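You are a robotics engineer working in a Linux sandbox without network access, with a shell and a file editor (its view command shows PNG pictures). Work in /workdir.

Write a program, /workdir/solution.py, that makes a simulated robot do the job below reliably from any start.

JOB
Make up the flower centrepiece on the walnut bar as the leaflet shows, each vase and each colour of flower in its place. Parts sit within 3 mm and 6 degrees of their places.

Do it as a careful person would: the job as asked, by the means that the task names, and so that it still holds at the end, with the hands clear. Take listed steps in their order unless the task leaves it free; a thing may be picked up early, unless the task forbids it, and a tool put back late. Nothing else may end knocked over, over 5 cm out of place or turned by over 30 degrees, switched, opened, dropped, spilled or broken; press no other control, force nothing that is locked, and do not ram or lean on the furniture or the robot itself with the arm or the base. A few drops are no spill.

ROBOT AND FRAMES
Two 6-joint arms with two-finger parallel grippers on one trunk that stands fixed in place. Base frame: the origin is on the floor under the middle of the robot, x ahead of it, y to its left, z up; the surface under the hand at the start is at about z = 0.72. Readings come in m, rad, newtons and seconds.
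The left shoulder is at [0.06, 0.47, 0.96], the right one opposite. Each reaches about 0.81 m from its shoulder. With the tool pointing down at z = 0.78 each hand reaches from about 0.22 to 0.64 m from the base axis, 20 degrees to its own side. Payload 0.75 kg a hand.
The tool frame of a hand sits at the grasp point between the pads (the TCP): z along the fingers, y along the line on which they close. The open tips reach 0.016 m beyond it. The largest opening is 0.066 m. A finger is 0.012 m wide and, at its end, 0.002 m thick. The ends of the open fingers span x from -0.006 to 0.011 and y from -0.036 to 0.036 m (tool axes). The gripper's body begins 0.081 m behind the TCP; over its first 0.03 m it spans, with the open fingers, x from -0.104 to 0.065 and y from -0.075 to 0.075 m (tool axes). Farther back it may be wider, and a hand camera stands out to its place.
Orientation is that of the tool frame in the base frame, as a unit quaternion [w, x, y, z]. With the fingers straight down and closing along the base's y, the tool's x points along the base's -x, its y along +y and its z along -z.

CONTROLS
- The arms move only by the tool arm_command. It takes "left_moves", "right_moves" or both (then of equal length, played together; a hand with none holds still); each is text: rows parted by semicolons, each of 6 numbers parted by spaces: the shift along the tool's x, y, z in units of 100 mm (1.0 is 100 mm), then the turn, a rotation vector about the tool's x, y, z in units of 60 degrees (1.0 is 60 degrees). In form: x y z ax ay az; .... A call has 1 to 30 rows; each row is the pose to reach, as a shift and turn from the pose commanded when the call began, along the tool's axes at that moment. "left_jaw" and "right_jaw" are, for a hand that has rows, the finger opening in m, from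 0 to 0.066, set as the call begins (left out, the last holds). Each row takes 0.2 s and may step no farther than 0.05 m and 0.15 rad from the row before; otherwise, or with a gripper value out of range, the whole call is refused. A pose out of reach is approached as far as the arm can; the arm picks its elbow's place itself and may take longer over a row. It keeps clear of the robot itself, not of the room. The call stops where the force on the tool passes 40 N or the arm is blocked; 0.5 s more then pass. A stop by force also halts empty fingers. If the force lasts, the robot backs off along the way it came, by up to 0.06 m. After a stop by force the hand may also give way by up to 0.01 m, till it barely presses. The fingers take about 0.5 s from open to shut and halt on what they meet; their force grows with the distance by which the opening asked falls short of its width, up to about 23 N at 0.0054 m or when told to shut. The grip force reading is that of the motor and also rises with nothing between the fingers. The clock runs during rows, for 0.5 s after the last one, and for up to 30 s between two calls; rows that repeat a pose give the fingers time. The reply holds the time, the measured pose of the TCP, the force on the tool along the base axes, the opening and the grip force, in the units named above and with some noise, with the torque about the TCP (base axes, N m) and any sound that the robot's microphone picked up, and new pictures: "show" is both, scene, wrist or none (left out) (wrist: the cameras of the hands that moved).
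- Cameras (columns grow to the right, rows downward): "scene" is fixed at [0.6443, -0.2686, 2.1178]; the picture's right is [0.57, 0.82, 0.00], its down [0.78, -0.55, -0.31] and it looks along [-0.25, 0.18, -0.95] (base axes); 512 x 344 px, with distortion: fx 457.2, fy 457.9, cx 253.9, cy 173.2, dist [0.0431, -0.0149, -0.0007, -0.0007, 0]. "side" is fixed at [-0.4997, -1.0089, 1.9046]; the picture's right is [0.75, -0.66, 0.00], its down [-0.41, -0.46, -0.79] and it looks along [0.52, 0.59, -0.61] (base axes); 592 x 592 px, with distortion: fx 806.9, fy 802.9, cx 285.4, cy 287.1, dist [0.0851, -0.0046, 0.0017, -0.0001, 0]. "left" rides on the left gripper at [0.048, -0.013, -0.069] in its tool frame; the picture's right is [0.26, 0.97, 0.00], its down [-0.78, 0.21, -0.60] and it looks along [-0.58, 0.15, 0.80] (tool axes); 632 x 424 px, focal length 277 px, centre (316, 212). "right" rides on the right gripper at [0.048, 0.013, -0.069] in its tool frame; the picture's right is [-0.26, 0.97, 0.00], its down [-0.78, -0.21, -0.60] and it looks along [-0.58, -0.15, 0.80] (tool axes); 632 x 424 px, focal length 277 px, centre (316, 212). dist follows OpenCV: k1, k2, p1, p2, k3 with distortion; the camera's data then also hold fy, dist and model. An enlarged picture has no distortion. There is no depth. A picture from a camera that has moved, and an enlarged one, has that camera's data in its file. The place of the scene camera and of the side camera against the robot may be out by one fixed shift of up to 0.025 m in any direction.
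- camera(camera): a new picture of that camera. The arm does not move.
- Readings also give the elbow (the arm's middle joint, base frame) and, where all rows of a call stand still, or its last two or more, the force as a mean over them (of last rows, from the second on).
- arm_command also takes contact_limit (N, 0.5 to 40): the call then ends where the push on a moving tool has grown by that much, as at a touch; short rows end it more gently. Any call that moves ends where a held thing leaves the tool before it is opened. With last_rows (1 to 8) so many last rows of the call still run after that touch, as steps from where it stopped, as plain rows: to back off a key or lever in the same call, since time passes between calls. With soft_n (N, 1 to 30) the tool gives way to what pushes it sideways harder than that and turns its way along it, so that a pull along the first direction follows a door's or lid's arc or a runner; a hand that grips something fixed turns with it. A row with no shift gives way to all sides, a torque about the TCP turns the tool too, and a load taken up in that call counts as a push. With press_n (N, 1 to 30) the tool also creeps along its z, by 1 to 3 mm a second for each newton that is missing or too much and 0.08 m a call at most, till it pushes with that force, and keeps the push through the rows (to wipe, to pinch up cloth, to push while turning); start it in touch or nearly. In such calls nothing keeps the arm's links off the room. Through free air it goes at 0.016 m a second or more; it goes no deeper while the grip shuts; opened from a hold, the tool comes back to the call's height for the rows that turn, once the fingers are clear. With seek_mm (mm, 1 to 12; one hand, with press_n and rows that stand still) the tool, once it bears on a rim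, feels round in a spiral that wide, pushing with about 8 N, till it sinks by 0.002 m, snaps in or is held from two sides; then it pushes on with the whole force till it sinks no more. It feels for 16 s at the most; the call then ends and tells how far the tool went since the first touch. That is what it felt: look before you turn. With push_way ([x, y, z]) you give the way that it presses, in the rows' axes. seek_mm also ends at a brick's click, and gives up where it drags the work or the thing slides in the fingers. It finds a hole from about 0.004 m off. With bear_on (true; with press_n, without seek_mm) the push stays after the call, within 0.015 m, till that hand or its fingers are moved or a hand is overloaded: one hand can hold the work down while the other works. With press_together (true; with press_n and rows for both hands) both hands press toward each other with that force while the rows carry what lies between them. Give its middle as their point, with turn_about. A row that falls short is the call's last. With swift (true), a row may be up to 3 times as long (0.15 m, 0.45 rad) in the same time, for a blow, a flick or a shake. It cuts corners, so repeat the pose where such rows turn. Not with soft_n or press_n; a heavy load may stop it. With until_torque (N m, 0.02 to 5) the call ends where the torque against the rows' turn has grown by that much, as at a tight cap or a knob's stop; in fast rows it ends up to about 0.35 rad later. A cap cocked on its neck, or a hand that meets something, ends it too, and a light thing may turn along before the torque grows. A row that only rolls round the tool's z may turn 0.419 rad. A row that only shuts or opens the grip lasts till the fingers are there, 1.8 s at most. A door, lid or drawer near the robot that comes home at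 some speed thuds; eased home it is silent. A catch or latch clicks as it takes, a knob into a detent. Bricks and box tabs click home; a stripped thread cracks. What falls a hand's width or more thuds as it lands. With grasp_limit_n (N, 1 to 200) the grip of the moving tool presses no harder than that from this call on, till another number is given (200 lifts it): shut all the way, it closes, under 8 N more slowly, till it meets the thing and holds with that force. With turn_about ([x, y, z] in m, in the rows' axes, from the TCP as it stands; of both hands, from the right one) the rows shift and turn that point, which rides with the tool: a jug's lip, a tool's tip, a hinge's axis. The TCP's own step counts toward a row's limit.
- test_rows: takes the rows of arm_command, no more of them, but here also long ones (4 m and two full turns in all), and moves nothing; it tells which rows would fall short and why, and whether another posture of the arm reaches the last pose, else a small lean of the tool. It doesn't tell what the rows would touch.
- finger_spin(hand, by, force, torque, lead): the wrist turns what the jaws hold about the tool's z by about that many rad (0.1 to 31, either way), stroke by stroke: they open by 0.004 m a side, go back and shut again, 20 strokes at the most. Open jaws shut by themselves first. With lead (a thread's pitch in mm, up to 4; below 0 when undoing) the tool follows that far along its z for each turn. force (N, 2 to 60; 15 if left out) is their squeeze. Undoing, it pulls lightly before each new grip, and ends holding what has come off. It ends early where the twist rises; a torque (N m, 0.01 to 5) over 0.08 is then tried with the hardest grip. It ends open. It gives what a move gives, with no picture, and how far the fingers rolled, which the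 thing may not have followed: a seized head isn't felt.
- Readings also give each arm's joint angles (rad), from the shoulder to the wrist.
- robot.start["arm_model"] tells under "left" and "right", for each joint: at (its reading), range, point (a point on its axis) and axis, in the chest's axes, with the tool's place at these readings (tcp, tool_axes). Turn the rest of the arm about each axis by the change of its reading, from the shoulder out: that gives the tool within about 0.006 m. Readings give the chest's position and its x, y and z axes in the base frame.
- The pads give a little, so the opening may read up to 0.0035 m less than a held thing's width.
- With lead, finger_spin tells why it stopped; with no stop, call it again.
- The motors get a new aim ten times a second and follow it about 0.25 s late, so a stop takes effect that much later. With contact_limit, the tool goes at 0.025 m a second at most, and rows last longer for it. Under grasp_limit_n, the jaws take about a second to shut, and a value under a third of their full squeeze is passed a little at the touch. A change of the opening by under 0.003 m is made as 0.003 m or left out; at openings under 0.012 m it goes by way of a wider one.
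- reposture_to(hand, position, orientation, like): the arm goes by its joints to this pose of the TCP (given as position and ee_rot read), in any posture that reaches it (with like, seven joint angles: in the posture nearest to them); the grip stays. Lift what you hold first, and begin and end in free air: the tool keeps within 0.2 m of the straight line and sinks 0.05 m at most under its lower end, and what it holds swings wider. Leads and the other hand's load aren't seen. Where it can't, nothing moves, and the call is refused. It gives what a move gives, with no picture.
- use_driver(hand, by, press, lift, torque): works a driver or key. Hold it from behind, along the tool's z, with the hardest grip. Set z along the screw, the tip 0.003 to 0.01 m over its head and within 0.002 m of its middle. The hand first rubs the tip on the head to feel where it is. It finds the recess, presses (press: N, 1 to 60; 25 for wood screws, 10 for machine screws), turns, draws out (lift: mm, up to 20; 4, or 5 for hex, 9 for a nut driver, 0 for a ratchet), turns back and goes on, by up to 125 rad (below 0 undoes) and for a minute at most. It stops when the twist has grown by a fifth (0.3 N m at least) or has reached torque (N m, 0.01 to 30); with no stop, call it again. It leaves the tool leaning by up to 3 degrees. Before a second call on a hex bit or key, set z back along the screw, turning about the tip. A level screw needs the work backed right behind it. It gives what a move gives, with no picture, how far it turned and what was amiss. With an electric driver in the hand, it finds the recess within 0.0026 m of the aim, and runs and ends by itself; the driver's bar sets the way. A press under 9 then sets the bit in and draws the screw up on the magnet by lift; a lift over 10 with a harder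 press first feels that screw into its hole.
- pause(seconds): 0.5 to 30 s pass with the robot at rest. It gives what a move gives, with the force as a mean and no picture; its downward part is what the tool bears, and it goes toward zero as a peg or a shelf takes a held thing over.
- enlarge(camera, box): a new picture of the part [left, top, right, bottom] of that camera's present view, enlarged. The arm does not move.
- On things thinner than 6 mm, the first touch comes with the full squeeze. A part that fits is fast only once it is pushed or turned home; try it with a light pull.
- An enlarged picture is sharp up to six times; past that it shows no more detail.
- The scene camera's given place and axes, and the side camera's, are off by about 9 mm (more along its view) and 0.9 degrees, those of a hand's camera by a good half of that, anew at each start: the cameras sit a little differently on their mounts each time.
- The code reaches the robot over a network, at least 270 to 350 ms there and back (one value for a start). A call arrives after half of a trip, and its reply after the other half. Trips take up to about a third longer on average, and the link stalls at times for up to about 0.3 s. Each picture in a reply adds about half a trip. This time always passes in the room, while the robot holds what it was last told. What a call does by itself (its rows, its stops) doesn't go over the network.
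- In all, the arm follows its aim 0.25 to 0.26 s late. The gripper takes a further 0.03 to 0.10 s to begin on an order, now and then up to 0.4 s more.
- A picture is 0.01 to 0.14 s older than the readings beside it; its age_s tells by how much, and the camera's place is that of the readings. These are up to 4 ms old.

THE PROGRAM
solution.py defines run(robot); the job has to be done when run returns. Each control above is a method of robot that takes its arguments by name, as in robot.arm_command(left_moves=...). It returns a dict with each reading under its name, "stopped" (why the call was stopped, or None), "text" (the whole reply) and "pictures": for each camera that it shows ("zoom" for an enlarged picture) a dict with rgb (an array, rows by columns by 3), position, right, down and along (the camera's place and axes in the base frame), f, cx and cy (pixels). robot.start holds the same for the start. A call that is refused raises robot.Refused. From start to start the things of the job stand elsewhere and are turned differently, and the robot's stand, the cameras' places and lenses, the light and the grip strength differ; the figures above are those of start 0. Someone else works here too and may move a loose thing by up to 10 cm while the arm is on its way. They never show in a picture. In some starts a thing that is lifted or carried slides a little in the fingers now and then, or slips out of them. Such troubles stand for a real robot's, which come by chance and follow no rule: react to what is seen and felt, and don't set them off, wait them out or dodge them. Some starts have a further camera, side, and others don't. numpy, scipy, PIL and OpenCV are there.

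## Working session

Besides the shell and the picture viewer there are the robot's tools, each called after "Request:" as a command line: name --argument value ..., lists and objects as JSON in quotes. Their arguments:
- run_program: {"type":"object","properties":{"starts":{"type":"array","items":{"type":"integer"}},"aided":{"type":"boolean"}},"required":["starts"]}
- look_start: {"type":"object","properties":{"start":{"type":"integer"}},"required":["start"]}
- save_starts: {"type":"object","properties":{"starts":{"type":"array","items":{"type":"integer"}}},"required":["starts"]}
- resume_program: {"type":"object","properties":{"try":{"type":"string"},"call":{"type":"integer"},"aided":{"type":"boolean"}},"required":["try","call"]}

Start 0 reads:
time: 0.0
left_position: [0.2877, 0.0281, 1.0549]
left_ee_rot: [-0.006, 0.003, 1.0, 0.011]
left_force: [-0.1, 0.5, -0.2]
left_wrist_torque: [0.04, 0.01, -0.01]
left_grip_width: 0.0661
left_grasp_force: 0.1
left_joint angles: [1.094, 0.565, 0.0, 0.759, 0.002, 1.841, 1.089]
left_elbow: [0.1569, 0.2832, 1.1821]
right_position: [0.3526, -0.2239, 1.0364]
right_ee_rot: [-0.008, -0.002, 1.0, -0.007]
right_force: [0.6, 0.2, -0.4]
right_wrist_torque: [0.01, -0.02, 0.0]
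right_grip_width: 0.0661
right_grasp_force: 0.1
right_joint angles: [0.7, 0.093, 0.0, 1.536, 0.0, 1.536, 0.695]
right_elbow: [0.1258, -0.414, 1.2531]
chest position: [0.0001, 0.0001, 0.96]
chest axes: [[1.0, 0.0, 0.0], [0.0, 1.0, 0.0], [0.0, 0.0, 1.0]]
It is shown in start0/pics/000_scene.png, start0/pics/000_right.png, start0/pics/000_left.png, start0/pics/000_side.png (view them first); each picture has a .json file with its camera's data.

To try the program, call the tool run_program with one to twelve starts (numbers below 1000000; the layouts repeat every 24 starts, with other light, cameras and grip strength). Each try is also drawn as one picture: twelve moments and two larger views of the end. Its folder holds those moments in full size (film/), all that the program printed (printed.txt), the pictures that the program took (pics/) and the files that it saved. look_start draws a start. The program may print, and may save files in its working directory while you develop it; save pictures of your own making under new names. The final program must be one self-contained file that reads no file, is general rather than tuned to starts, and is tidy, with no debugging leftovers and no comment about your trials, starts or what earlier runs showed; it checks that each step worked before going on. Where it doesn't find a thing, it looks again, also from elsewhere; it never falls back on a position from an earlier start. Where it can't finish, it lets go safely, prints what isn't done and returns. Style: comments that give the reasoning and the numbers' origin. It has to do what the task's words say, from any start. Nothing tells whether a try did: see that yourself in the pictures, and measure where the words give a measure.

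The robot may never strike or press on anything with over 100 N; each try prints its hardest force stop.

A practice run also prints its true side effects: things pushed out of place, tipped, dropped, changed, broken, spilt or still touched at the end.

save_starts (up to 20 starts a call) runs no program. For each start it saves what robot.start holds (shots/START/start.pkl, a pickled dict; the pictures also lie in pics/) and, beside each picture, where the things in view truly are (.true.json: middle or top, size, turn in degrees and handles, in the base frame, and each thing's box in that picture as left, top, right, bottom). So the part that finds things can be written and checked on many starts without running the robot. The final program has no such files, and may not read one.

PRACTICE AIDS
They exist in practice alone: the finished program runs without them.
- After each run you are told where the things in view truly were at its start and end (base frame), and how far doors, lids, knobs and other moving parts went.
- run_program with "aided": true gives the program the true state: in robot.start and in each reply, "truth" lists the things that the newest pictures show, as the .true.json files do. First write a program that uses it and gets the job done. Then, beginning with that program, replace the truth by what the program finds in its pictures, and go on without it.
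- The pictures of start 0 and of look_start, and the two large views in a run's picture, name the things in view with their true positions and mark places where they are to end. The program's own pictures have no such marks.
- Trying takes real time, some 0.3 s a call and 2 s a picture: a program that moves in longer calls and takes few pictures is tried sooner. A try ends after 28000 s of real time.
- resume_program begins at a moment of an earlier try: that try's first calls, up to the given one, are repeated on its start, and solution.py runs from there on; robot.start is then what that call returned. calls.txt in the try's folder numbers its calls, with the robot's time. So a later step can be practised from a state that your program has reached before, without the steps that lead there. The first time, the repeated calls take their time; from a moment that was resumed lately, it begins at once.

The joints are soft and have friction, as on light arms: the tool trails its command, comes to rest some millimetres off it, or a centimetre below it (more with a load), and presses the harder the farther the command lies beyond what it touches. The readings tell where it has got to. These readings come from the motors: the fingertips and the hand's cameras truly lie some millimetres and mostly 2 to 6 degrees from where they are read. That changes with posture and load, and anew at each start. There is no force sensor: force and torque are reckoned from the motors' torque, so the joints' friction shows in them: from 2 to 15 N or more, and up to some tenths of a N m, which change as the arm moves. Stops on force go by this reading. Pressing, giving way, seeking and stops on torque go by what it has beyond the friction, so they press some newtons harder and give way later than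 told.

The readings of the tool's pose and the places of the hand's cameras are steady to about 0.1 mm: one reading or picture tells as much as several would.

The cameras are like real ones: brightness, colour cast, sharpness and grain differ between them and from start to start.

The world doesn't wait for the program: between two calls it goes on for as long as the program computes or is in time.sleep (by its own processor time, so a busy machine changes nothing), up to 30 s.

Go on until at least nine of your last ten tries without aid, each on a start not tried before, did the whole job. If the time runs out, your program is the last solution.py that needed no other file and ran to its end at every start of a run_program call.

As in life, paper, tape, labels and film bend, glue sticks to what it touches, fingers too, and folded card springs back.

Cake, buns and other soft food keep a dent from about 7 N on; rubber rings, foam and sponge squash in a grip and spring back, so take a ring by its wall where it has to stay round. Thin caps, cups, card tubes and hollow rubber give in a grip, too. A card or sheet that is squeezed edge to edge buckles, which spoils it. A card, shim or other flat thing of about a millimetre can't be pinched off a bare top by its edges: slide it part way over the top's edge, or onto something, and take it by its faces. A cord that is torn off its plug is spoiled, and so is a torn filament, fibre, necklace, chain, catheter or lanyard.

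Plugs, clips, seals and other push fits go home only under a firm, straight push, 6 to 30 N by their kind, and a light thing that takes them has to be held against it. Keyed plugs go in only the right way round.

```bash
cd /workdir; ls -laR . | head -60; nproc; free -g; python3 -c "import cv2, numpy, scipy; print(cv2.__version__, numpy.__version__, scipy.__version__)"; pip list 2>/dev/null | head -80
```

```text
.:
total 16
drwxr-xr-x  4 agent agent 4096 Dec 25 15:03 .
drwxr-xr-x 22 root  root  4096 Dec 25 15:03 ..
drwxr-xr-x  2 agent agent 4096 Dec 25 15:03 pics
drwxr-xr-x  3 agent agent 4096 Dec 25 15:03 start0

./pics:
total 8
drwxr-xr-x 2 agent agent 4096 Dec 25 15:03 .
drwxr-xr-x 4 agent agent 4096 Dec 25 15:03 ..

./start0:
total 12
drwxr-xr-x 3 agent agent 4096 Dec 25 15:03 .
drwxr-xr-x 4 agent agent 4096 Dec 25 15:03 ..
drwxr-xr-x 2 agent agent 4096 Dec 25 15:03 pics

./start0/pics:
total 1592
drwxr-xr-x 2 agent agent   4096 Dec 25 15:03 .
drwxr-xr-x 3 agent agent   4096 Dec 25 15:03 ..
-rw-r--r-- 1 agent agent    196 Jan  1  1970 000_left.json
-rw-r--r-- 1 agent agent 391891 Jan  1  1970 000_left.png
-rw-r--r-- 1 agent agent    198 Jan  1  1970 000_right.json
-rw-r--r-- 1 agent agent 403598 Jan  1  1970 000_right.png
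-rw-r--r-- 1 agent agent    277 Jan  1  1970 000_scene.json
-rw-r--r-- 1 agent agent 295068 Jan  1  1970 000_scene.png
-rw-r--r-- 1 agent agent    279 Jan  1  1970 000_side.json
-rw-r--r-- 1 agent agent 507540 Jan  1  1970 000_side.png
2
               total        used        free      shared  buff/cache   available
Mem:               3           0           3           0           0           3
Swap:              0           0           0
4.12.0 2.3.5 1.16.1
```

View /workdir/start0/pics/000_scene.png

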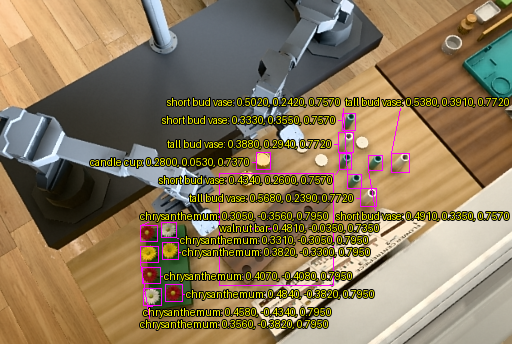

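View /workdir/start0/pics/000_right.png

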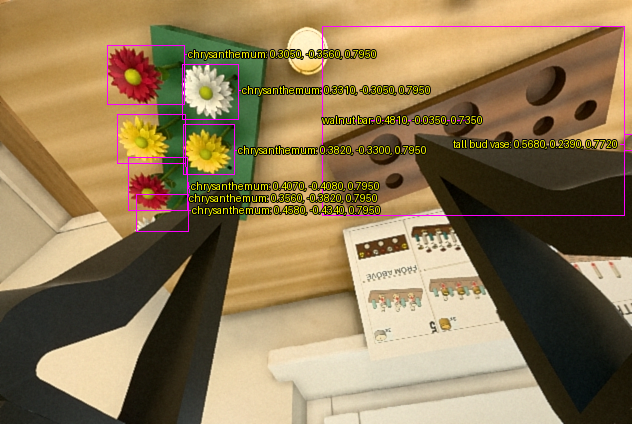

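View /workdir/start0/pics/000_left.png

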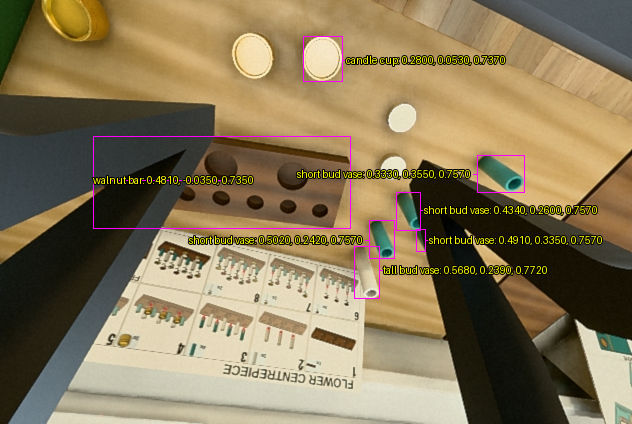

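View /workdir/start0/pics/000_side.png

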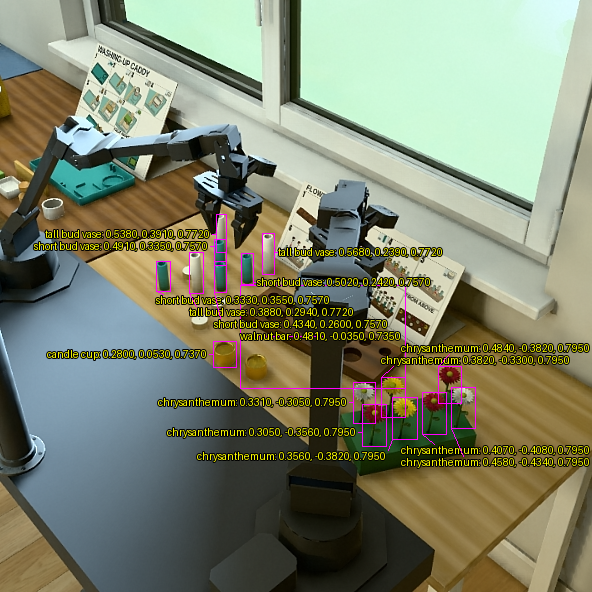

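Request:
save_starts --starts '[0,1,2,3,4,5,6,7,8,9,10,11]'

```text
shots/0: start.pkl, pics/000_scene.true.json, pics/000_right.true.json, pics/000_left.true.json, pics/000_side.true.json
shots/1: start.pkl, pics/000_scene.true.json, pics/000_right.true.json, pics/000_left.true.json, pics/000_side.true.json
shots/2: start.pkl, pics/000_scene.true.json, pics/000_right.true.json, pics/000_left.true.json, pics/000_side.true.json
shots/3: start.pkl, pics/000_scene.true.json, pics/000_right.true.json, pics/000_left.true.json, pics/000_side.true.json
shots/4: start.pkl, pics/000_scene.true.json, pics/000_right.true.json, pics/000_left.true.json, pics/000_side.true.json
shots/5: start.pkl, pics/000_scene.true.json, pics/000_right.true.json, pics/000_left.true.json, pics/000_side.true.json
shots/6: start.pkl, pics/000_scene.true.json, pics/000_right.true.json, pics/000_left.true.json, pics/000_side.true.json
shots/7: start.pkl, pics/000_scene.true.json, pics/000_right.true.json, pics/000_left.true.json, pics/000_side.true.json
shots/8: start.pkl, pics/000_scene.true.json, pics/000_right.true.json, pics/000_left.true.json, pics/000_side.true.json
shots/9: start.pkl, pics/000_scene.true.json, pics/000_right.true.json, pics/000_left.true.json, pics/000_side.true.json
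shots/10: start.pkl, pics/000_scene.true.json, pics/000_right.true.json, pics/000_left.true.json, pics/000_side.true.json
shots/11: start.pkl, pics/000_scene.true.json, pics/000_right.true.json, pics/000_left.true.json, pics/000_side.true.json
```

```bash
cd /workdir; cat start0/pics/*.json; ls -R shots | head -40; python3 --version; which gcc g++ cc; python3 -c "import torch" ; python3 -c "import sklearn"; python3 -c "import matplotlib"; python3 -c "import numba"; python3 -c "import mujoco"
```

```text
{"position": [0.2414, 0.0145, 1.1255], "right": [-0.2503, 0.9679, 0.0226], "down": [0.7846, 0.189, 0.5905], "along": [0.5672, 0.1655, -0.8068], "f": 277.0, "cx": 316.0, "cy": 212.0, "age_s": 0.03}{"position": [0.3054, -0.2108, 1.1056], "right": [0.2516, 0.9676, -0.0181], "down": [0.7866, -0.1936, 0.5862], "along": [0.5638, -0.1618, -0.81], "f": 277.0, "cx": 316.0, "cy": 212.0, "age_s": 0.02}{"position": [0.6443, -0.2686, 2.1178], "right": [0.5734, 0.8193, 0.0], "down": [0.7793, -0.5454, -0.3086], "along": [-0.2528, 0.177, -0.9512], "f": 457.2, "cx": 253.9, "cy": 173.2, "fy": 457.9, "dist": [0.0431, -0.0149, -0.0007, -0.0007, 0], "model": "radial", "age_s": 0.058}{"position": [-0.4997, -1.0089, 1.9046], "right": [0.7498, -0.6617, 0.0], "down": [-0.4065, -0.4606, -0.7891], "along": [0.5221, 0.5916, -0.6143], "f": 806.9, "cx": 285.4, "cy": 287.1, "fy": 802.9, "dist": [0.0851, -0.0046, 0.0017, -0.0001, 0], "model": "radial", "age_s": 0.098}shots:
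0
1
10
11
2
3
4
5
6
7
8
9

shots/0:
pics
start.pkl

shots/0/pics:
000_left.json
000_left.png
000_left.true.json
000_right.json
000_right.png
000_right.true.json
000_scene.json
000_scene.png
000_scene.true.json
000_side.json
000_side.png
000_side.true.json

shots/1:
pics
start.pkl

shots/1/pics:
000_left.json
000_left.png
000_left.true.json
Python 3.13.15which: no gcc in (/usr/local/sbin:/usr/local/bin:/usr/sbin:/usr/bin:/sbin:/bin)
which: no g++ in (/usr/local/sbin:/usr/local/bin:/usr/sbin:/usr/bin:/sbin:/bin)
which: no cc in (/usr/local/sbin:/usr/local/bin:/usr/sbin:/usr/bin:/sbin:/bin)
Traceback (most recent call last):
  File "<string>", line 1, in <module>
    import torch
ModuleNotFoundError: No module named 'torch'
Traceback (most recent call last):
  File "<string>", line 1, in <module>
    import sklearn
ModuleNotFoundError: No module named 'sklearn'
Traceback (most recent call last):
  File "<string>", line 1, in <module>
    import matplotlib
ModuleNotFoundError: No module named 'matplotlib'
Traceback (most recent call last):
  File "<string>", line 1, in <module>
    import numba
ModuleNotFoundError: No module named 'numba'
```

```bash
cd /workdir; cat shots/0/pics/000_scene.true.json; echo; cat shots/0/pics/000_side.true.json; echo; python3 -c "
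import pickle, numpy as np
d=pickle.load(open('shots/0/start.pkl','rb'))
for k,v in d.items():
    if k=='pictures':
        for c,p in v.items(): print(c,{a:(b.shape if a=='rgb' else b) for a,b in p.items()})
    else: print(k, repr(v))
"
```

```text
{"time_s": 0.0, "things": [{"name": "walnut bar", "centre": [0.481, -0.035, 0.735], "size": [0.37, 0.12, 0.03], "yaw": -81.0, "tilt": 0, "foot_top_z": [0.72, 0.75], "box": [219, 173, 333, 285]}, {"name": "short bud vase", "centre": [0.491, 0.335, 0.757], "size": [0.026, 0.026, 0.075], "yaw": -72.0, "tilt": 0, "foot_top_z": [0.72, 0.795], "box": [368, 155, 382, 170]}, {"name": "chrysanthemum", "centre": [0.382, -0.33, 0.795], "size": [0.042, 0.042, 0.134], "yaw": -117.0, "tilt": 3, "foot_top_z": [0.727, 0.864], "box": [162, 242, 178, 259]}, {"name": "tall bud vase", "centre": [0.538, 0.391, 0.772], "size": [0.026, 0.026, 0.105], "yaw": -85.0, "tilt": 0, "foot_top_z": [0.72, 0.825], "box": [391, 153, 409, 172]}, {"name": "chrysanthemum", "centre": [0.407, -0.408, 0.795], "size": [0.042, 0.042, 0.134], "yaw": -117.0, "tilt": 3, "foot_top_z": [0.727, 0.864], "box": [142, 267, 160, 283]}, {"name": "short bud vase", "centre": [0.333, 0.355, 0.757], "size": [0.026, 0.026, 0.075], "yaw": -91.0, "tilt": 0, "foot_top_z": [0.72, 0.795], "box": [342, 113, 355, 130]}, {"name": "chrysanthemum", "centre": [0.331, -0.305, 0.795], "size": [0.042, 0.042, 0.134], "yaw": -117.0, "tilt": 3, "foot_top_z": [0.727, 0.864], "box": [161, 222, 176, 237]}, {"name": "tall bud vase", "centre": [0.388, 0.294, 0.772], "size": [0.026, 0.026, 0.105], "yaw": -97.0, "tilt": 0, "foot_top_z": [0.72, 0.825], "box": [338, 132, 353, 152]}, {"name": "chrysanthemum", "centre": [0.305, -0.356, 0.795], "size": [0.042, 0.042, 0.134], "yaw": -117.0, "tilt": 3, "foot_top_z":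 [0.727, 0.864], "box": [140, 225, 157, 241]}, {"name": "short bud vase", "centre": [0.434, 0.26, 0.757], "size": [0.026, 0.026, 0.075], "yaw": -94.0, "tilt": 0, "foot_top_z": [0.72, 0.795], "box": [339, 153, 351, 169]}, {"name": "chrysanthemum", "centre": [0.458, -0.434, 0.795], "size": [0.042, 0.042, 0.134], "yaw": -117.0, "tilt": 3, "foot_top_z": [0.727, 0.864], "box": [143, 288, 161, 305]}, {"name": "tall bud vase", "centre": [0.568, 0.239, 0.772], "size": [0.026, 0.026, 0.105], "yaw": -112.0, "tilt": 0, "foot_top_z": [0.72, 0.825], "box": [360, 188, 376, 206]}, {"name": "chrysanthemum", "centre": [0.484, -0.382, 0.795], "size": [0.042, 0.042, 0.134], "yaw": -117.0, "tilt": 3, "foot_top_z": [0.727, 0.864], "box": [165, 284, 182, 301]}, {"name": "short bud vase", "centre": [0.502, 0.242, 0.757], "size": [0.026, 0.026, 0.075], "yaw": -63.0, "tilt": 0, "foot_top_z": [0.72, 0.795], "box": [347, 174, 361, 188]}, {"name": "chrysanthemum", "centre": [0.356, -0.382, 0.795], "size": [0.042, 0.042, 0.134], "yaw": -117.0, "tilt": 3, "foot_top_z": [0.727, 0.864], "box": [140, 246, 158, 262]}, {"name": "candle cup", "centre": [0.28, 0.053, 0.737], "size": [0.046, 0.046, 0.035], "yaw": -61.0, "tilt": 0, "foot_top_z": [0.72, 0.755], "box": [256, 152, 270, 169]}]}
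{"time_s": 0.0, "things": [{"name": "walnut bar", "centre": [0.481, -0.035, 0.735], "size": [0.37, 0.12, 0.03], "yaw": -81.0, "tilt": 0, "foot_top_z": [0.72, 0.75], "box": [240, 285, 405, 388]}, {"name": "short bud vase", "centre": [0.491, 0.335, 0.757], "size": [0.026, 0.026, 0.075], "yaw": -72.0, "tilt": 0, "foot_top_z": [0.72, 0.795], "box": [214, 239, 226, 265]}, {"name": "chrysanthemum", "centre": [0.382, -0.33, 0.795], "size": [0.042, 0.042, 0.134], "yaw": -117.0, "tilt": 3, "foot_top_z": [0.727, 0.864], "box": [381, 377, 405, 417]}, {"name": "tall bud vase", "centre": [0.538, 0.391, 0.772], "size": [0.026, 0.026, 0.105], "yaw": -85.0, "tilt": 0, "foot_top_z": [0.72, 0.825], "box": [216, 214, 226, 252]}, {"name": "chrysanthemum", "centre": [0.407, -0.408, 0.795], "size": [0.042, 0.042, 0.134], "yaw": -117.0, "tilt": 3, "foot_top_z": [0.727, 0.864], "box": [422, 392, 446, 434]}, {"name": "short bud vase", "centre": [0.333, 0.355, 0.757], "size": [0.026, 0.026, 0.075], "yaw": -91.0, "tilt": 0, "foot_top_z": [0.72, 0.795], "box": [156, 261, 170, 291]}, {"name": "chrysanthemum", "centre": [0.331, -0.305, 0.795], "size": [0.042, 0.042, 0.134], "yaw": -117.0, "tilt": 3, "foot_top_z": [0.727, 0.864], "box": [353, 382, 375, 423]}, {"name": "tall bud vase", "centre": [0.388, 0.294, 0.772], "size": [0.026, 0.026, 0.105], "yaw": -97.0, "tilt": 0, "foot_top_z": [0.72, 0.825], "box": [189, 252, 203, 293]}, {"name": "chrysanthemum", "centre": [0.305, -0.356, 0.795], "size": [0.042, 0.042, 0.134], "yaw": -117.0, "tilt": 3, "foot_top_z": [0.727, 0.864], "box": [362, 404, 386, 446]}, {"name": "short bud vase", "centre": [0.434, 0.26, 0.757], "size": [0.026, 0.026, 0.075], "yaw": -94.0, "tilt": 0, "foot_top_z": [0.72, 0.795], "box": [214, 261, 226, 292]}, {"name": "chrysanthemum", "centre":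 [0.458, -0.434, 0.795], "size": [0.042, 0.042, 0.134], "yaw": -117.0, "tilt": 3, "foot_top_z": [0.727, 0.864], "box": [451, 387, 475, 428]}, {"name": "tall bud vase", "centre": [0.568, 0.239, 0.772], "size": [0.026, 0.026, 0.105], "yaw": -112.0, "tilt": 0, "foot_top_z": [0.72, 0.825], "box": [262, 233, 274, 274]}, {"name": "chrysanthemum", "centre": [0.484, -0.382, 0.795], "size": [0.042, 0.042, 0.134], "yaw": -117.0, "tilt": 3, "foot_top_z": [0.727, 0.864], "box": [438, 366, 461, 403]}, {"name": "short bud vase", "centre": [0.502, 0.242, 0.757], "size": [0.026, 0.026, 0.075], "yaw": -63.0, "tilt": 0, "foot_top_z": [0.72, 0.795], "box": [241, 253, 253, 284]}, {"name": "chrysanthemum", "centre": [0.356, -0.382, 0.795], "size": [0.042, 0.042, 0.134], "yaw": -117.0, "tilt": 3, "foot_top_z": [0.727, 0.864], "box": [392, 397, 417, 439]}, {"name": "candle cup", "centre": [0.28, 0.053, 0.737], "size": [0.046, 0.046, 0.035], "yaw": -61.0, "tilt": 0, "foot_top_z": [0.72, 0.755], "box": [213, 341, 236, 367]}]}
stopped None
text 'time: 0.0\nleft_position: [0.2877, 0.0281, 1.0549]\nleft_ee_rot: [-0.006, 0.003, 1.0, 0.011]\nleft_force: [-0.1, 0.5, -0.2]\nleft_wrist_torque: [0.04, 0.01, -0.01]\nleft_grip_width: 0.0661\nleft_grasp_force: 0.1\nleft_joint angles: [1.094, 0.565, 0.0, 0.759, 0.002, 1.841, 1.089]\nleft_elbow: [0.1569, 0.2832, 1.1821]\nright_position: [0.3526, -0.2239, 1.0364]\nright_ee_rot: [-0.008, -0.002, 1.0, -0.007]\nright_force: [0.6, 0.2, -0.4]\nright_wrist_torque: [0.01, -0.02, 0.0]\nright_grip_width: 0.0661\nright_grasp_force: 0.1\nright_joint angles: [0.7, 0.093, 0.0, 1.536, 0.0, 1.536, 0.695]\nright_elbow: [0.1258, -0.414, 1.2531]\nchest position: [0.0001, 0.0001, 0.96]\nchest axes: [[1.0, 0.0, 0.0], [0.0, 1.0, 0.0], [0.0, 0.0, 1.0]]'
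time 0.0
left_position [0.2877, 0.0281, 1.0549]
left_ee_rot [-0.006, 0.003, 1.0, 0.011]
left_force [-0.1, 0.5, -0.2]
left_wrist_torque [0.04, 0.01, -0.01]
left_grip_width 0.0661
left_grasp_force 0.1
left_joint angles [1.094, 0.565, 0.0, 0.759, 0.002, 1.841, 1.089]
left_elbow [0.1569, 0.2832, 1.1821]
right_position [0.3526, -0.2239, 1.0364]
right_ee_rot [-0.008, -0.002, 1.0, -0.007]
right_force [0.6, 0.2, -0.4]
right_wrist_torque [0.01, -0.02, 0.0]
right_grip_width 0.0661
right_grasp_force 0.1
right_joint angles [0.7, 0.093, 0.0, 1.536, 0.0, 1.536, 0.695]
right_elbow [0.1258, -0.414, 1.2531]
chest position [0.0001, 0.0001, 0.96]
chest axes [[1.0, 0.0, 0.0], [0.0, 1.0, 0.0], [0.0, 0.0, 1.0]]
scene {'position': array([ 0.6443, -0.2686,  2.1178]), 'right': array([0.5734, 0.8193, 0.    ]), 'down': array([ 0.7793, -0.5454, -0.3086]), 'along': array([-0.2528,  0.177 , -0.9512]), 'f': 457.2, 'cx': 253.9, 'cy': 173.2, 'fy': 457.9, 'dist': array([ 0.0431, -0.0149, -0.0007, -0.0007,  0.    ]), 'model': 'radial', 'age_s': 0.058, 'rgb': (344, 512, 3)}
right {'position': array([ 0.3054, -0.2108,  1.1056]), 'right': array([ 0.2516,  0.9676, -0.0181]), 'down': array([ 0.7866, -0.1936,  0.5862]), 'along': array([ 0.5638, -0.1618, -0.81  ]), 'f': 277.0, 'cx': 316.0, 'cy': 212.0, 'age_s': 0.02, 'rgb': (424, 632, 3)}
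left {'position': array([0.2414, 0.0145, 1.1255]), 'right': array([-0.2503,  0.9679,  0.0226]), 'down': array([0.7846, 0.189 , 0.5905]), 'along': array([ 0.5672,  0.1655, -0.8068]), 'f': 277.0, 'cx': 316.0, 'cy': 212.0, 'age_s': 0.03, 'rgb': (424, 632, 3)}
side {'position': array([-0.4997, -1.0089,  1.9046]), 'right': array([ 0.7498, -0.6617,  0.    ]), 'down': array([-0.4065, -0.4606, -0.7891]), 'along': array([ 0.5221,  0.5916, -0.6143]), 'f': 806.9, 'cx': 285.4, 'cy': 287.1, 'fy': 802.9, 'dist': array([ 0.0851, -0.0046,  0.0017, -0.0001,  0.    ]), 'model': 'radial', 'age_s': 0.098, 'rgb': (592, 592, 3)}
arm_model {'left': {'at': [1.0945, 0.56496, 0.0, 0.75974, 0.00192, 1.8415, 1.08839], 'range': [[-3.05433, 3.05433], [-1.81514, 1.22173], [0.0, 0.0], [0.03491, 3.10669], [-3.05433, 3.05433], [-1.8326, 2.19911], [-3.05433, 3.05433]], 'point': [[0.06, 0.47, -0.0481], [0.06, 0.47, 0.0], [0.06, 0.47, 0.0], [0.1567, 0.2826, 0.2215], [0.2456, 0.1102, 0.2703], [0.2901, 0.024, 0.2946], [0.2887, 0.0262, 0.1899]], 'axis': [[0.0, 0.0, -1.0], [0.8887, 0.4584, 0.0], [0.0, 0.0, 0.0], [0.8887, 0.4584, 0.0], [-0.4446, 0.8619, -0.2437], [0.8889, 0.458, -0.0018], [0.0128, -0.0209, 0.9997]], 'slides': [False, False, False, False, False, False, False], 'tcp': [0.2876, 0.0282, 0.0949], 'tool_axes': [[-0.9999, 0.0057, 0.0121], [0.0059, 0.9998, 0.0208], [-0.012, 0.0209, -0.9997]]}, 'right': {'at': [0.699, 0.09198, 0.0, 1.53589, 0.00035, 1.53537, 0.69394], 'range': [[-3.05433, 3.05433], [-1.81514, 1.22173], [0.0, 0.0], [0.03491, 3.10669], [-3.05433, 3.05433], [-1.8326, 2.19911], [-3.05433, 3.05433]], 'point': [[0.06, -0.47, -0.048], [0.06, -0.47, 0.0], [0.06, -0.47, 0.0], [0.1265, -0.4141, 0.2933], [0.2793, -0.2856, 0.2819], [0.3557, -0.2214, 0.2762], [0.354, -0.2228, 0.1715]], 'axis': [[0.0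, 0.0, 1.0], [-0.6435, 0.7655, 0.0], [0.0, 0.0, 0.0], [-0.6435, 0.7655, 0.0], [0.7642, 0.6424, -0.0569], [-0.6434, 0.7655, 0.0004], [-0.0168, -0.0135, -0.9998]], 'slides': [False, False, False, False, False, False, False], 'tcp': [0.3525, -0.2241, 0.0765], 'tool_axes': [[-0.9999, -0.0041, 0.016], [-0.0044, 0.9999, -0.0135], [-0.016, -0.0135, -0.9998]]}}
```

View /workdir/shots/0/pics/000_scene.png

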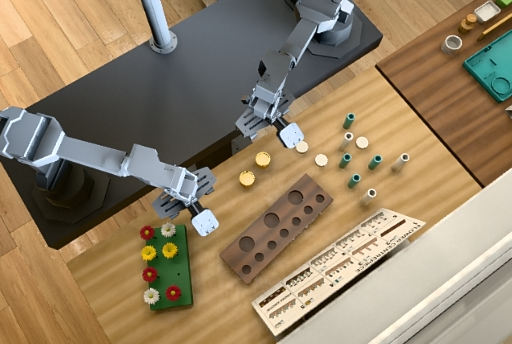

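Request:
save_starts --starts '[12,13,14,15,16,17,18,19,20,21,22,23]'

```text
shots/12: start.pkl, pics/000_scene.true.json, pics/000_right.true.json, pics/000_left.true.json, pics/000_side.true.json
shots/13: start.pkl, pics/000_scene.true.json, pics/000_right.true.json, pics/000_left.true.json, pics/000_side.true.json
shots/14: start.pkl, pics/000_scene.true.json, pics/000_right.true.json, pics/000_left.true.json, pics/000_side.true.json
shots/15: start.pkl, pics/000_scene.true.json, pics/000_right.true.json, pics/000_left.true.json, pics/000_side.true.json
shots/16: start.pkl, pics/000_scene.true.json, pics/000_right.true.json, pics/000_left.true.json, pics/000_side.true.json
shots/17: start.pkl, pics/000_scene.true.json, pics/000_right.true.json, pics/000_left.true.json, pics/000_side.true.json
shots/18: start.pkl, pics/000_scene.true.json, pics/000_right.true.json, pics/000_left.true.json, pics/000_side.true.json
shots/19: start.pkl, pics/000_scene.true.json, pics/000_right.true.json, pics/000_left.true.json, pics/000_side.true.json
shots/20: start.pkl, pics/000_scene.true.json, pics/000_right.true.json, pics/000_left.true.json, pics/000_side.true.json
shots/21: start.pkl, pics/000_scene.true.json, pics/000_right.true.json, pics/000_left.true.json, pics/000_side.true.json
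shots/22: start.pkl, pics/000_scene.true.json, pics/000_right.true.json, pics/000_left.true.json, pics/000_side.true.json
shots/23: start.pkl, pics/000_scene.true.json, pics/000_right.true.json, pics/000_left.true.json, pics/000_side.true.json
```

```bash
cd /workdir; mkdir -p v; cat > mont.py <<'E'
import sys, cv2, numpy as np
def mont(ims, cols, w=None, labels=None):
    if w is None: w=max(i.shape[1] for i in ims)
    out=[]
    for k,i in enumerate(ims):
        s=w/i.shape[1]
        i=cv2.resize(i,(w,int(i.shape[0]*s)),interpolation=cv2.INTER_AREA if s<1 else cv2.INTER_CUBIC)
        if labels: cv2.putText(i,str(labels[k]),(5,18),0,0.6,(0,0,255),2)
        out.append(i)
    h=max(i.shape[0] for i in out)
    rows=(len(out)+cols-1)//cols
    M=np.zeros((rows*h,cols*w,3),np.uint8)
    for k,i in enumerate(out):
        M[k//cols*h:k//cols*h+i.shape[0],k%cols*w:k%cols*w+w]=i
    return M
if __name__=='__main__':
    out,cols,w=sys.argv[1],int(sys.argv[2]),int(sys.argv[3])
    fs=sys.argv[4:]
    cv2.imwrite(out,mont([cv2.imread(f) for f in fs],cols,w,[f.replace('pics/','').replace('.png','')[-28:] for f in fs]))
E
python3 mont.py v/m1.png 3 560 $(for i in 0 1 2 3 4 5 6 7 8 9 10 11; do echo shots/$i/pics/000_scene.png; done)
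```

```text
(no output)
```

View /workdir/v/m1.png

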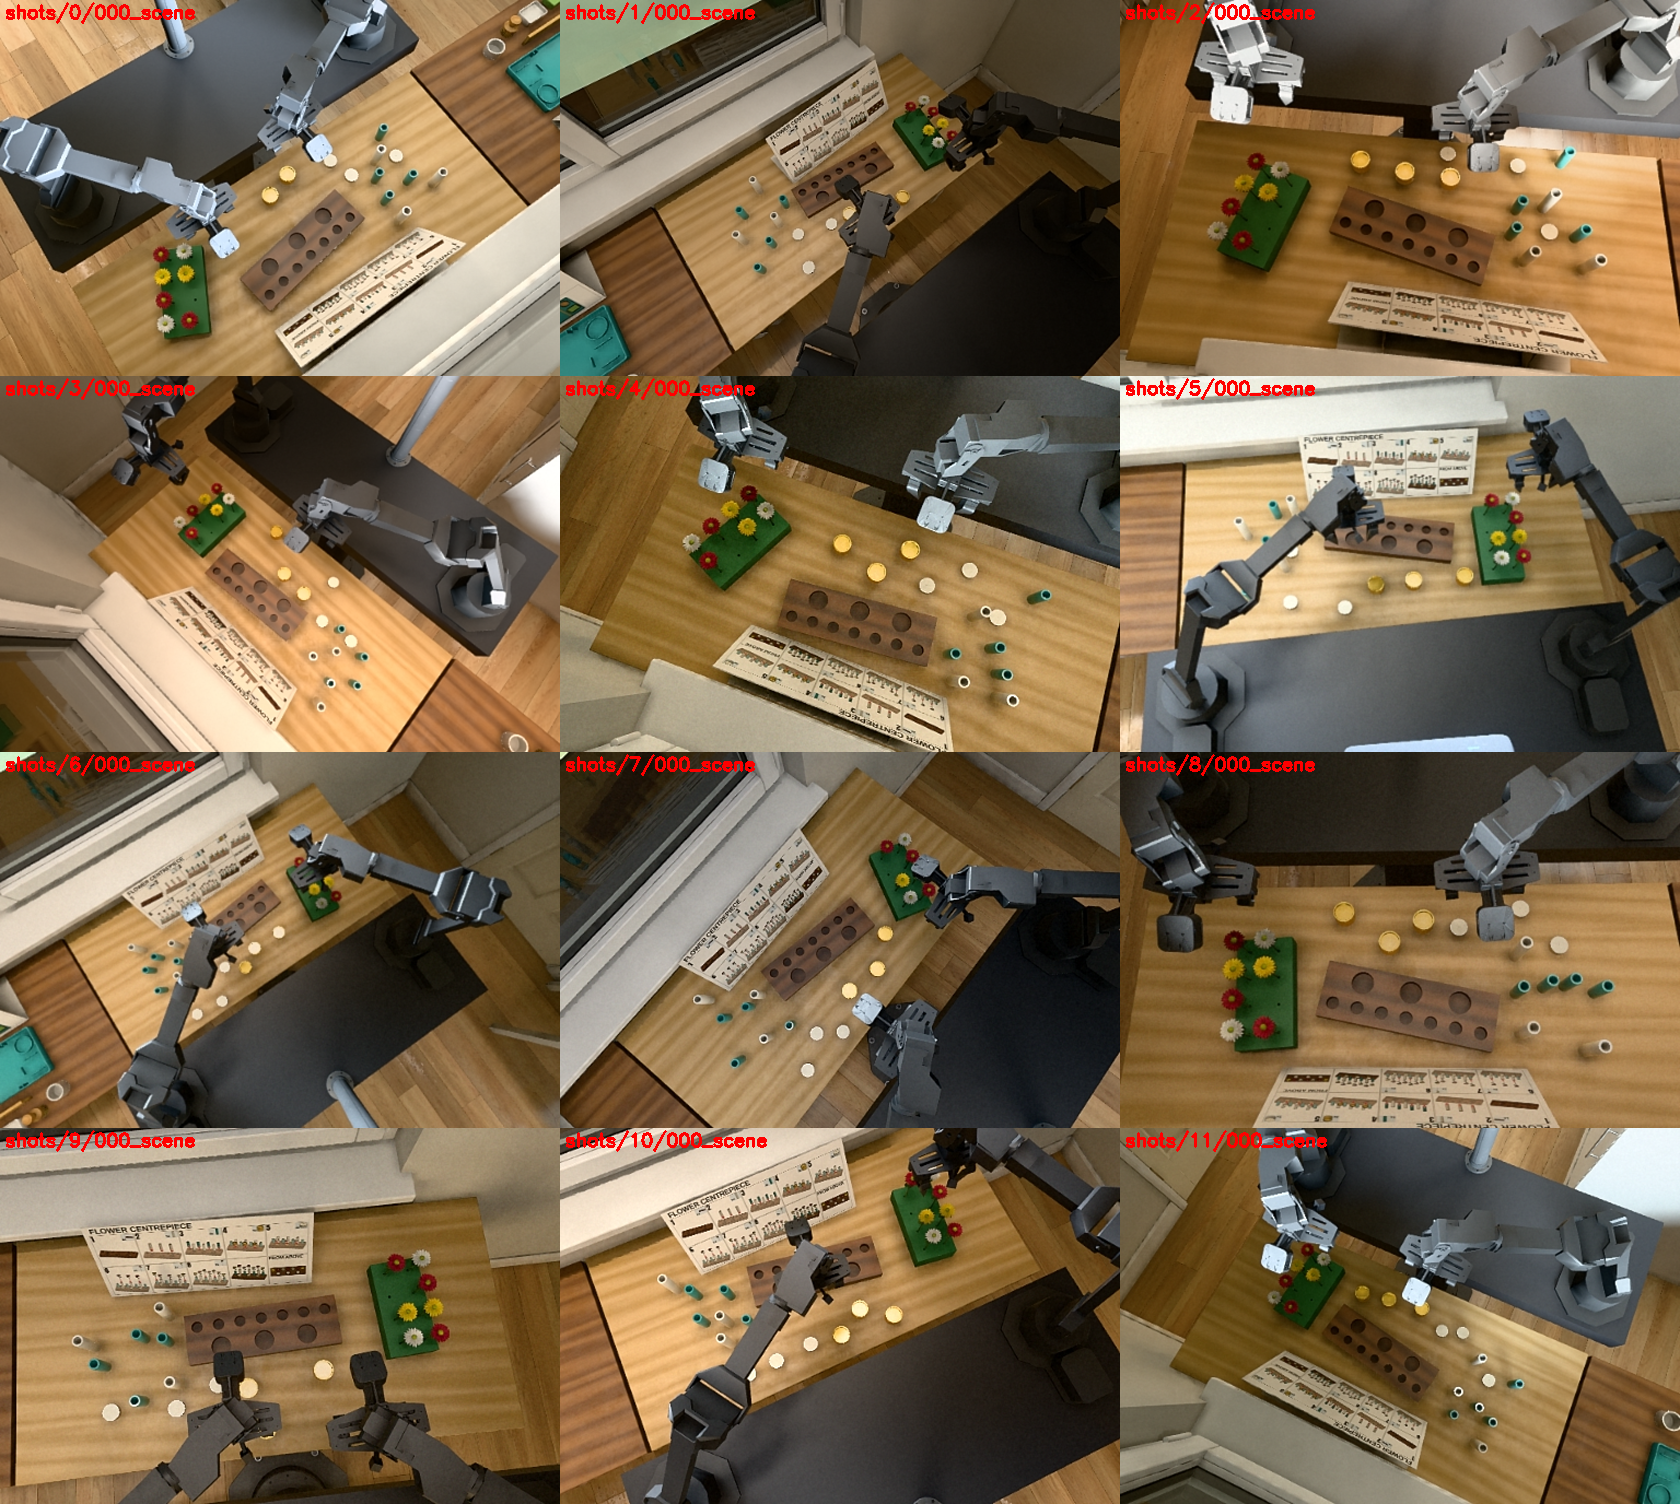

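```bash
cd /workdir; cat > stats.py <<'E'
import json,glob,pickle,numpy as np
for s in range(24):
    T={}
    for f in glob.glob(f'shots/{s}/pics/*.true.json'):
        for t in json.load(open(f))['things']:
            T[(t['name'],tuple(t['centre']))]=t
    d=pickle.load(open(f'shots/{s}/start.pkl','rb'))
    names={}
    for (n,c),t in T.items(): names.setdefault(n,[]).append(t)
    b=names['walnut bar'][0]
    print(s,list(d['pictures']),'bar',b['centre'],b['yaw'],b['size'],{n:len(v) for n,v in names.items()}, 'sh',d['arm_model']['left']['point'][1],d['chest position'])
    if s<2:
        for n,v in names.items(): print('   ',n,v[0])
E
python3 stats.py
cat > solution.py <<'E'
import numpy as np, cv2
from scipy.spatial.transform import Rotation as Rot
def pose(r,h):
    q=r[h+'_ee_rot']; return np.array(r[h+'_position']), Rot.from_quat([q[1],q[2],q[3],q[0]]).as_matrix()
def go(robot,r,h,p,R,**k):
    p0,R0=pose(r,h)
    d=R0.T@(np.array(p)-p0); rv=Rot.from_matrix(R0.T@R).as_rotvec()
    n=int(max(np.linalg.norm(d)/0.04,np.linalg.norm(rv)/0.12))+1
    rows=';'.join(' '.join('%.4f'%v for v in list(d*10*i/n)+list(rv/(np.pi/3)*i/n)) for i in list(range(1,n+1))+[n,n])
    return robot.arm_command(**{h+'_moves':rows},**k)
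def run(robot):
    r=robot.start
    D=np.diag([-1.,1,-1])
    R=Rot.from_euler('y',-30,degrees=True).as_matrix()@D
    r=go(robot,r,'left',[0.36,0.05,1.0],Rot.from_euler('z',-10,degrees=True).as_matrix()@R,show='wrist')
    print(r['text'])
    r=robot.camera(camera='left'); print(r['text'])
    r=robot.enlarge(camera='left',box=[150,100,480,320]); print(r['text']); print({k:v for k,v in r['pictures']['zoom'].items() if k!='rgb'},r['pictures']['zoom']['rgb'].shape, r.keys())
    r=robot.enlarge(camera='scene',box=[80,100,320,200]); print(r['text']); print({k:v for k,v in r['pictures']['zoom'].items() if k!='rgb'},r['pictures']['zoom']['rgb'].shape)
    r=robot.enlarge(camera='scene',box=[80,60,200,160]); print(r['text']); print({k:v for k,v in r['pictures']['zoom'].items() if k!='rgb'},r['pictures']['zoom']['rgb'].shape)
    r=robot.enlarge(camera='scene',box=[180,60,300,160]); print(r['text']); print({k:v for k,v in r['pictures']['zoom'].items() if k!='rgb'},r['pictures']['zoom']['rgb'].shape)
    print(robot.start.get('truth'))
    print([a for a in dir(robot) if not a.startswith('_')])
E
```

```text
0 ['scene', 'right', 'left', 'side'] bar [0.481, -0.035, 0.735] -81.0 [0.37, 0.12, 0.03] {'walnut bar': 1, 'short bud vase': 4, 'chrysanthemum': 7, 'tall bud vase': 3, 'candle cup': 1} sh [0.06, 0.47, 0.0] [0.0001, 0.0001, 0.96]
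    walnut bar {'name': 'walnut bar', 'centre': [0.481, -0.035, 0.735], 'size': [0.37, 0.12, 0.03], 'yaw': -81.0, 'tilt': 0, 'foot_top_z': [0.72, 0.75], 'box': [93, 136, 350, 228]}
    short bud vase {'name': 'short bud vase', 'centre': [0.491, 0.335, 0.757], 'size': [0.026, 0.026, 0.075], 'yaw': -72.0, 'tilt': 0, 'foot_top_z': [0.72, 0.795], 'box': [416, 229, 425, 251]}
    chrysanthemum {'name': 'chrysanthemum', 'centre': [0.382, -0.33, 0.795], 'size': [0.042, 0.042, 0.134], 'yaw': -117.0, 'tilt': 3, 'foot_top_z': [0.727, 0.864]}
    tall bud vase {'name': 'tall bud vase', 'centre': [0.538, 0.391, 0.772], 'size': [0.026, 0.026, 0.105], 'yaw': -85.0, 'tilt': 0, 'foot_top_z': [0.72, 0.825]}
    candle cup {'name': 'candle cup', 'centre': [0.28, 0.053, 0.737], 'size': [0.046, 0.046, 0.035], 'yaw': -61.0, 'tilt': 0, 'foot_top_z': [0.72, 0.755], 'box': [303, 36, 342, 81]}
1 ['scene', 'right', 'left', 'side'] bar [0.604, -0.077, 0.735] -95.0 [0.37, 0.12, 0.03] {'walnut bar': 1, 'short bud vase': 4, 'chrysanthemum': 7, 'tall bud vase': 3, 'candle cup': 1} sh [0.06, 0.47, 0.0] [-0.0001, 0.0001, 0.9602]
    walnut bar {'name': 'walnut bar', 'centre': [0.604, -0.077, 0.735], 'size': [0.37, 0.12, 0.03], 'yaw': -95.0, 'tilt': 0, 'foot_top_z': [0.72, 0.75], 'box': [57, 184, 321, 279]}
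    short bud vase {'name': 'short bud vase', 'centre': [0.705, 0.286, 0.757], 'size': [0.026, 0.026, 0.075], 'yaw': -113.0, 'tilt': 0, 'foot_top_z': [0.72, 0.795], 'box': [384, 283, 405, 325]}
    chrysanthemum {'name': 'chrysanthemum', 'centre': [0.527, -0.386, 0.795], 'size': [0.042, 0.042, 0.134], 'yaw': -99.0, 'tilt': 3, 'foot_top_z': [0.727, 0.864]}
    tall bud vase {'name': 'tall bud vase', 'centre': [0.625, 0.332, 0.772], 'size': [0.026, 0.026, 0.105], 'yaw': -66.0, 'tilt': 0, 'foot_top_z': [0.72, 0.825], 'box': [421, 260, 447, 317]}
    candle cup {'name': 'candle cup', 'centre': [0.48, -0.007, 0.737], 'size': [0.046, 0.046, 0.035], 'yaw': -72.0, 'tilt': 0, 'foot_top_z': [0.72, 0.755], 'box': [223, 136, 264, 180]}
2 ['scene', 'right', 'left', 'side'] bar [0.47, -0.028, 0.735] -104.0 [0.37, 0.12, 0.03] {'walnut bar': 1, 'short bud vase': 4, 'chrysanthemum': 7, 'tall bud vase': 3, 'candle cup': 1} sh [0.06, 0.47, 0.0] [0.0001, -0.0, 0.96]
3 ['scene', 'right', 'left', 'side'] bar [0.492, -0.057, 0.735] -87.0 [0.37, 0.12, 0.03] {'walnut bar': 1, 'short bud vase': 4, 'chrysanthemum': 7, 'tall bud vase': 3, 'candle cup': 1} sh [0.06, 0.47, 0.0] [0.0, 0.0002, 0.9599]
4 ['scene', 'right', 'left', 'side'] bar [0.511, -0.028, 0.735] -85.0 [0.37, 0.12, 0.03] {'walnut bar': 1, 'short bud vase': 4, 'chrysanthemum': 7, 'tall bud vase': 3, 'candle cup': 1} sh [0.06, 0.47, 0.0] [0.0, 0.0, 0.9601]
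5 ['scene', 'right', 'left', 'side'] bar [0.469, -0.026, 0.735] -103.0 [0.37, 0.12, 0.03] {'walnut bar': 1, 'short bud vase': 4, 'chrysanthemum': 7, 'tall bud vase': 3, 'candle cup': 1} sh [0.06, 0.47, 0.0] [0.0001, -0.0, 0.9599]
6 ['scene', 'right', 'left', 'side'] bar [0.475, -0.014, 0.735] -83.0 [0.37, 0.12, 0.03] {'walnut bar': 1, 'short bud vase': 4, 'chrysanthemum': 7, 'tall bud vase': 3, 'candle cup': 1} sh [0.06, 0.47, 0.0] [-0.0001, 0.0001, 0.9601]
7 ['scene', 'right', 'left', 'side'] bar [0.585, -0.029, 0.735] -101.0 [0.37, 0.12, 0.03] {'walnut bar': 1, 'short bud vase': 4, 'chrysanthemum': 7, 'tall bud vase': 3, 'candle cup': 1} sh [0.06, 0.47, 0.0] [0.0001, 0.0001, 0.9601]
8 ['scene', 'right', 'left', 'side'] bar [0.488, -0.03, 0.735] -102.0 [0.37, 0.12, 0.03] {'walnut bar': 1, 'short bud vase': 4, 'chrysanthemum': 7, 'tall bud vase': 3, 'candle cup': 1} sh [0.06, 0.47, 0.0] [0.0, 0.0001, 0.9599]
9 ['scene', 'right', 'left', 'side'] bar [0.55, 0.026, 0.735] -88.0 [0.37, 0.12, 0.03] {'walnut bar': 1, 'short bud vase': 4, 'chrysanthemum': 7, 'tall bud vase': 3, 'candle cup': 1} sh [0.06, 0.47, 0.0] [0.0001, 0.0001, 0.96]
10 ['scene', 'right', 'left', 'side'] bar [0.474, -0.015, 0.735] -100.0 [0.37, 0.12, 0.03] {'walnut bar': 1, 'short bud vase': 4, 'chrysanthemum': 7, 'tall bud vase': 3, 'candle cup': 1} sh [0.06, 0.47, 0.0] [0.0, 0.0, 0.9599]
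11 ['scene', 'right', 'left', 'side'] bar [0.481, -0.033, 0.735] -100.0 [0.37, 0.12, 0.03] {'walnut bar': 1, 'short bud vase': 4, 'chrysanthemum': 7, 'tall bud vase': 3, 'candle cup': 1} sh [0.06, 0.47, 0.0] [0.0, -0.0001, 0.9601]
12 ['scene', 'right', 'left', 'side'] bar [0.502, -0.041, 0.735] -98.0 [0.37, 0.12, 0.03] {'walnut bar': 1, 'short bud vase': 4, 'chrysanthemum': 7, 'tall bud vase': 3, 'candle cup': 1} sh [0.06, 0.47, 0.0] [0.0, -0.0001, 0.9599]
13 ['scene', 'right', 'left', 'side'] bar [0.48, -0.052, 0.735] -101.0 [0.37, 0.12, 0.03] {'walnut bar': 1, 'short bud vase': 4, 'chrysanthemum': 7, 'tall bud vase': 3, 'candle cup': 1} sh [0.06, 0.47, 0.0] [0.0, -0.0, 0.96]
14 ['scene', 'right', 'left', 'side'] bar [0.484, -0.026, 0.735] -101.0 [0.37, 0.12, 0.03] {'walnut bar': 1, 'short bud vase': 4, 'chrysanthemum': 7, 'tall bud vase': 3, 'candle cup': 1} sh [0.06, 0.47, 0.0] [0.0001, -0.0001, 0.9598]
15 ['scene', 'right', 'left', 'side'] bar [0.506, 0.02, 0.735] -97.0 [0.37, 0.12, 0.03] {'walnut bar': 1, 'short bud vase': 4, 'chrysanthemum': 7, 'tall bud vase': 3, 'candle cup': 1} sh [0.06, 0.47, 0.0] [-0.0, -0.0001, 0.96]
16 ['scene', 'right', 'left', 'side'] bar [0.481, -0.015, 0.735] -79.0 [0.37, 0.12, 0.03] {'walnut bar': 1, 'short bud vase': 4, 'chrysanthemum': 7, 'tall bud vase': 3, 'candle cup': 1} sh [0.06, 0.47, 0.0] [-0.0001, -0.0001, 0.9599]
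17 ['scene', 'right', 'left', 'side'] bar [0.509, -0.049, 0.735] -86.0 [0.37, 0.12, 0.03] {'walnut bar': 1, 'short bud vase': 4, 'chrysanthemum': 7, 'tall bud vase': 3, 'candle cup': 1} sh [0.06, 0.47, 0.0] [0.0001, 0.0, 0.9599]
18 ['scene', 'right', 'left', 'side'] bar [0.476, -0.046, 0.735] -76.0 [0.37, 0.12, 0.03] {'walnut bar': 1, 'short bud vase': 4, 'chrysanthemum': 7, 'tall bud vase': 3, 'candle cup': 1} sh [0.06, 0.47, 0.0] [0.0, 0.0002, 0.96]
19 ['scene', 'right', 'left', 'side'] bar [0.457, -0.043, 0.735] -97.0 [0.37, 0.12, 0.03] {'walnut bar': 1, 'short bud vase': 4, 'chrysanthemum': 7, 'tall bud vase': 3, 'candle cup': 1} sh [0.06, 0.47, 0.0] [0.0001, -0.0, 0.9599]
20 ['scene', 'right', 'left', 'side'] bar [0.438, -0.023, 0.735] -93.0 [0.37, 0.12, 0.03] {'walnut bar': 1, 'short bud vase': 4, 'chrysanthemum': 7, 'tall bud vase': 3, 'candle cup': 1} sh [0.06, 0.47, 0.0] [0.0001, 0.0, 0.96]
21 ['scene', 'right', 'left', 'side'] bar [0.476, -0.04, 0.735] -76.0 [0.37, 0.12, 0.03] {'walnut bar': 1, 'short bud vase': 4, 'chrysanthemum': 7, 'tall bud vase': 3, 'candle cup': 1} sh [0.06, 0.47, 0.0] [-0.0003, 0.0, 0.96]
22 ['scene', 'right', 'left', 'side'] bar [0.635, -0.1, 0.735] -101.0 [0.37, 0.12, 0.03] {'walnut bar': 1, 'short bud vase': 4, 'chrysanthemum': 7, 'tall bud vase': 3, 'candle cup': 1} sh [0.06, 0.47, 0.0] [0.0, 0.0001, 0.96]
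23 ['scene', 'right', 'left', 'side'] bar [0.506, -0.015, 0.735] -90.0 [0.37, 0.12, 0.03] {'walnut bar': 1, 'short bud vase': 4, 'chrysanthemum': 7, 'tall bud vase': 3, 'candle cup': 1} sh [0.06, 0.47, 0.0] [-0.0, -0.0, 0.9598]
```

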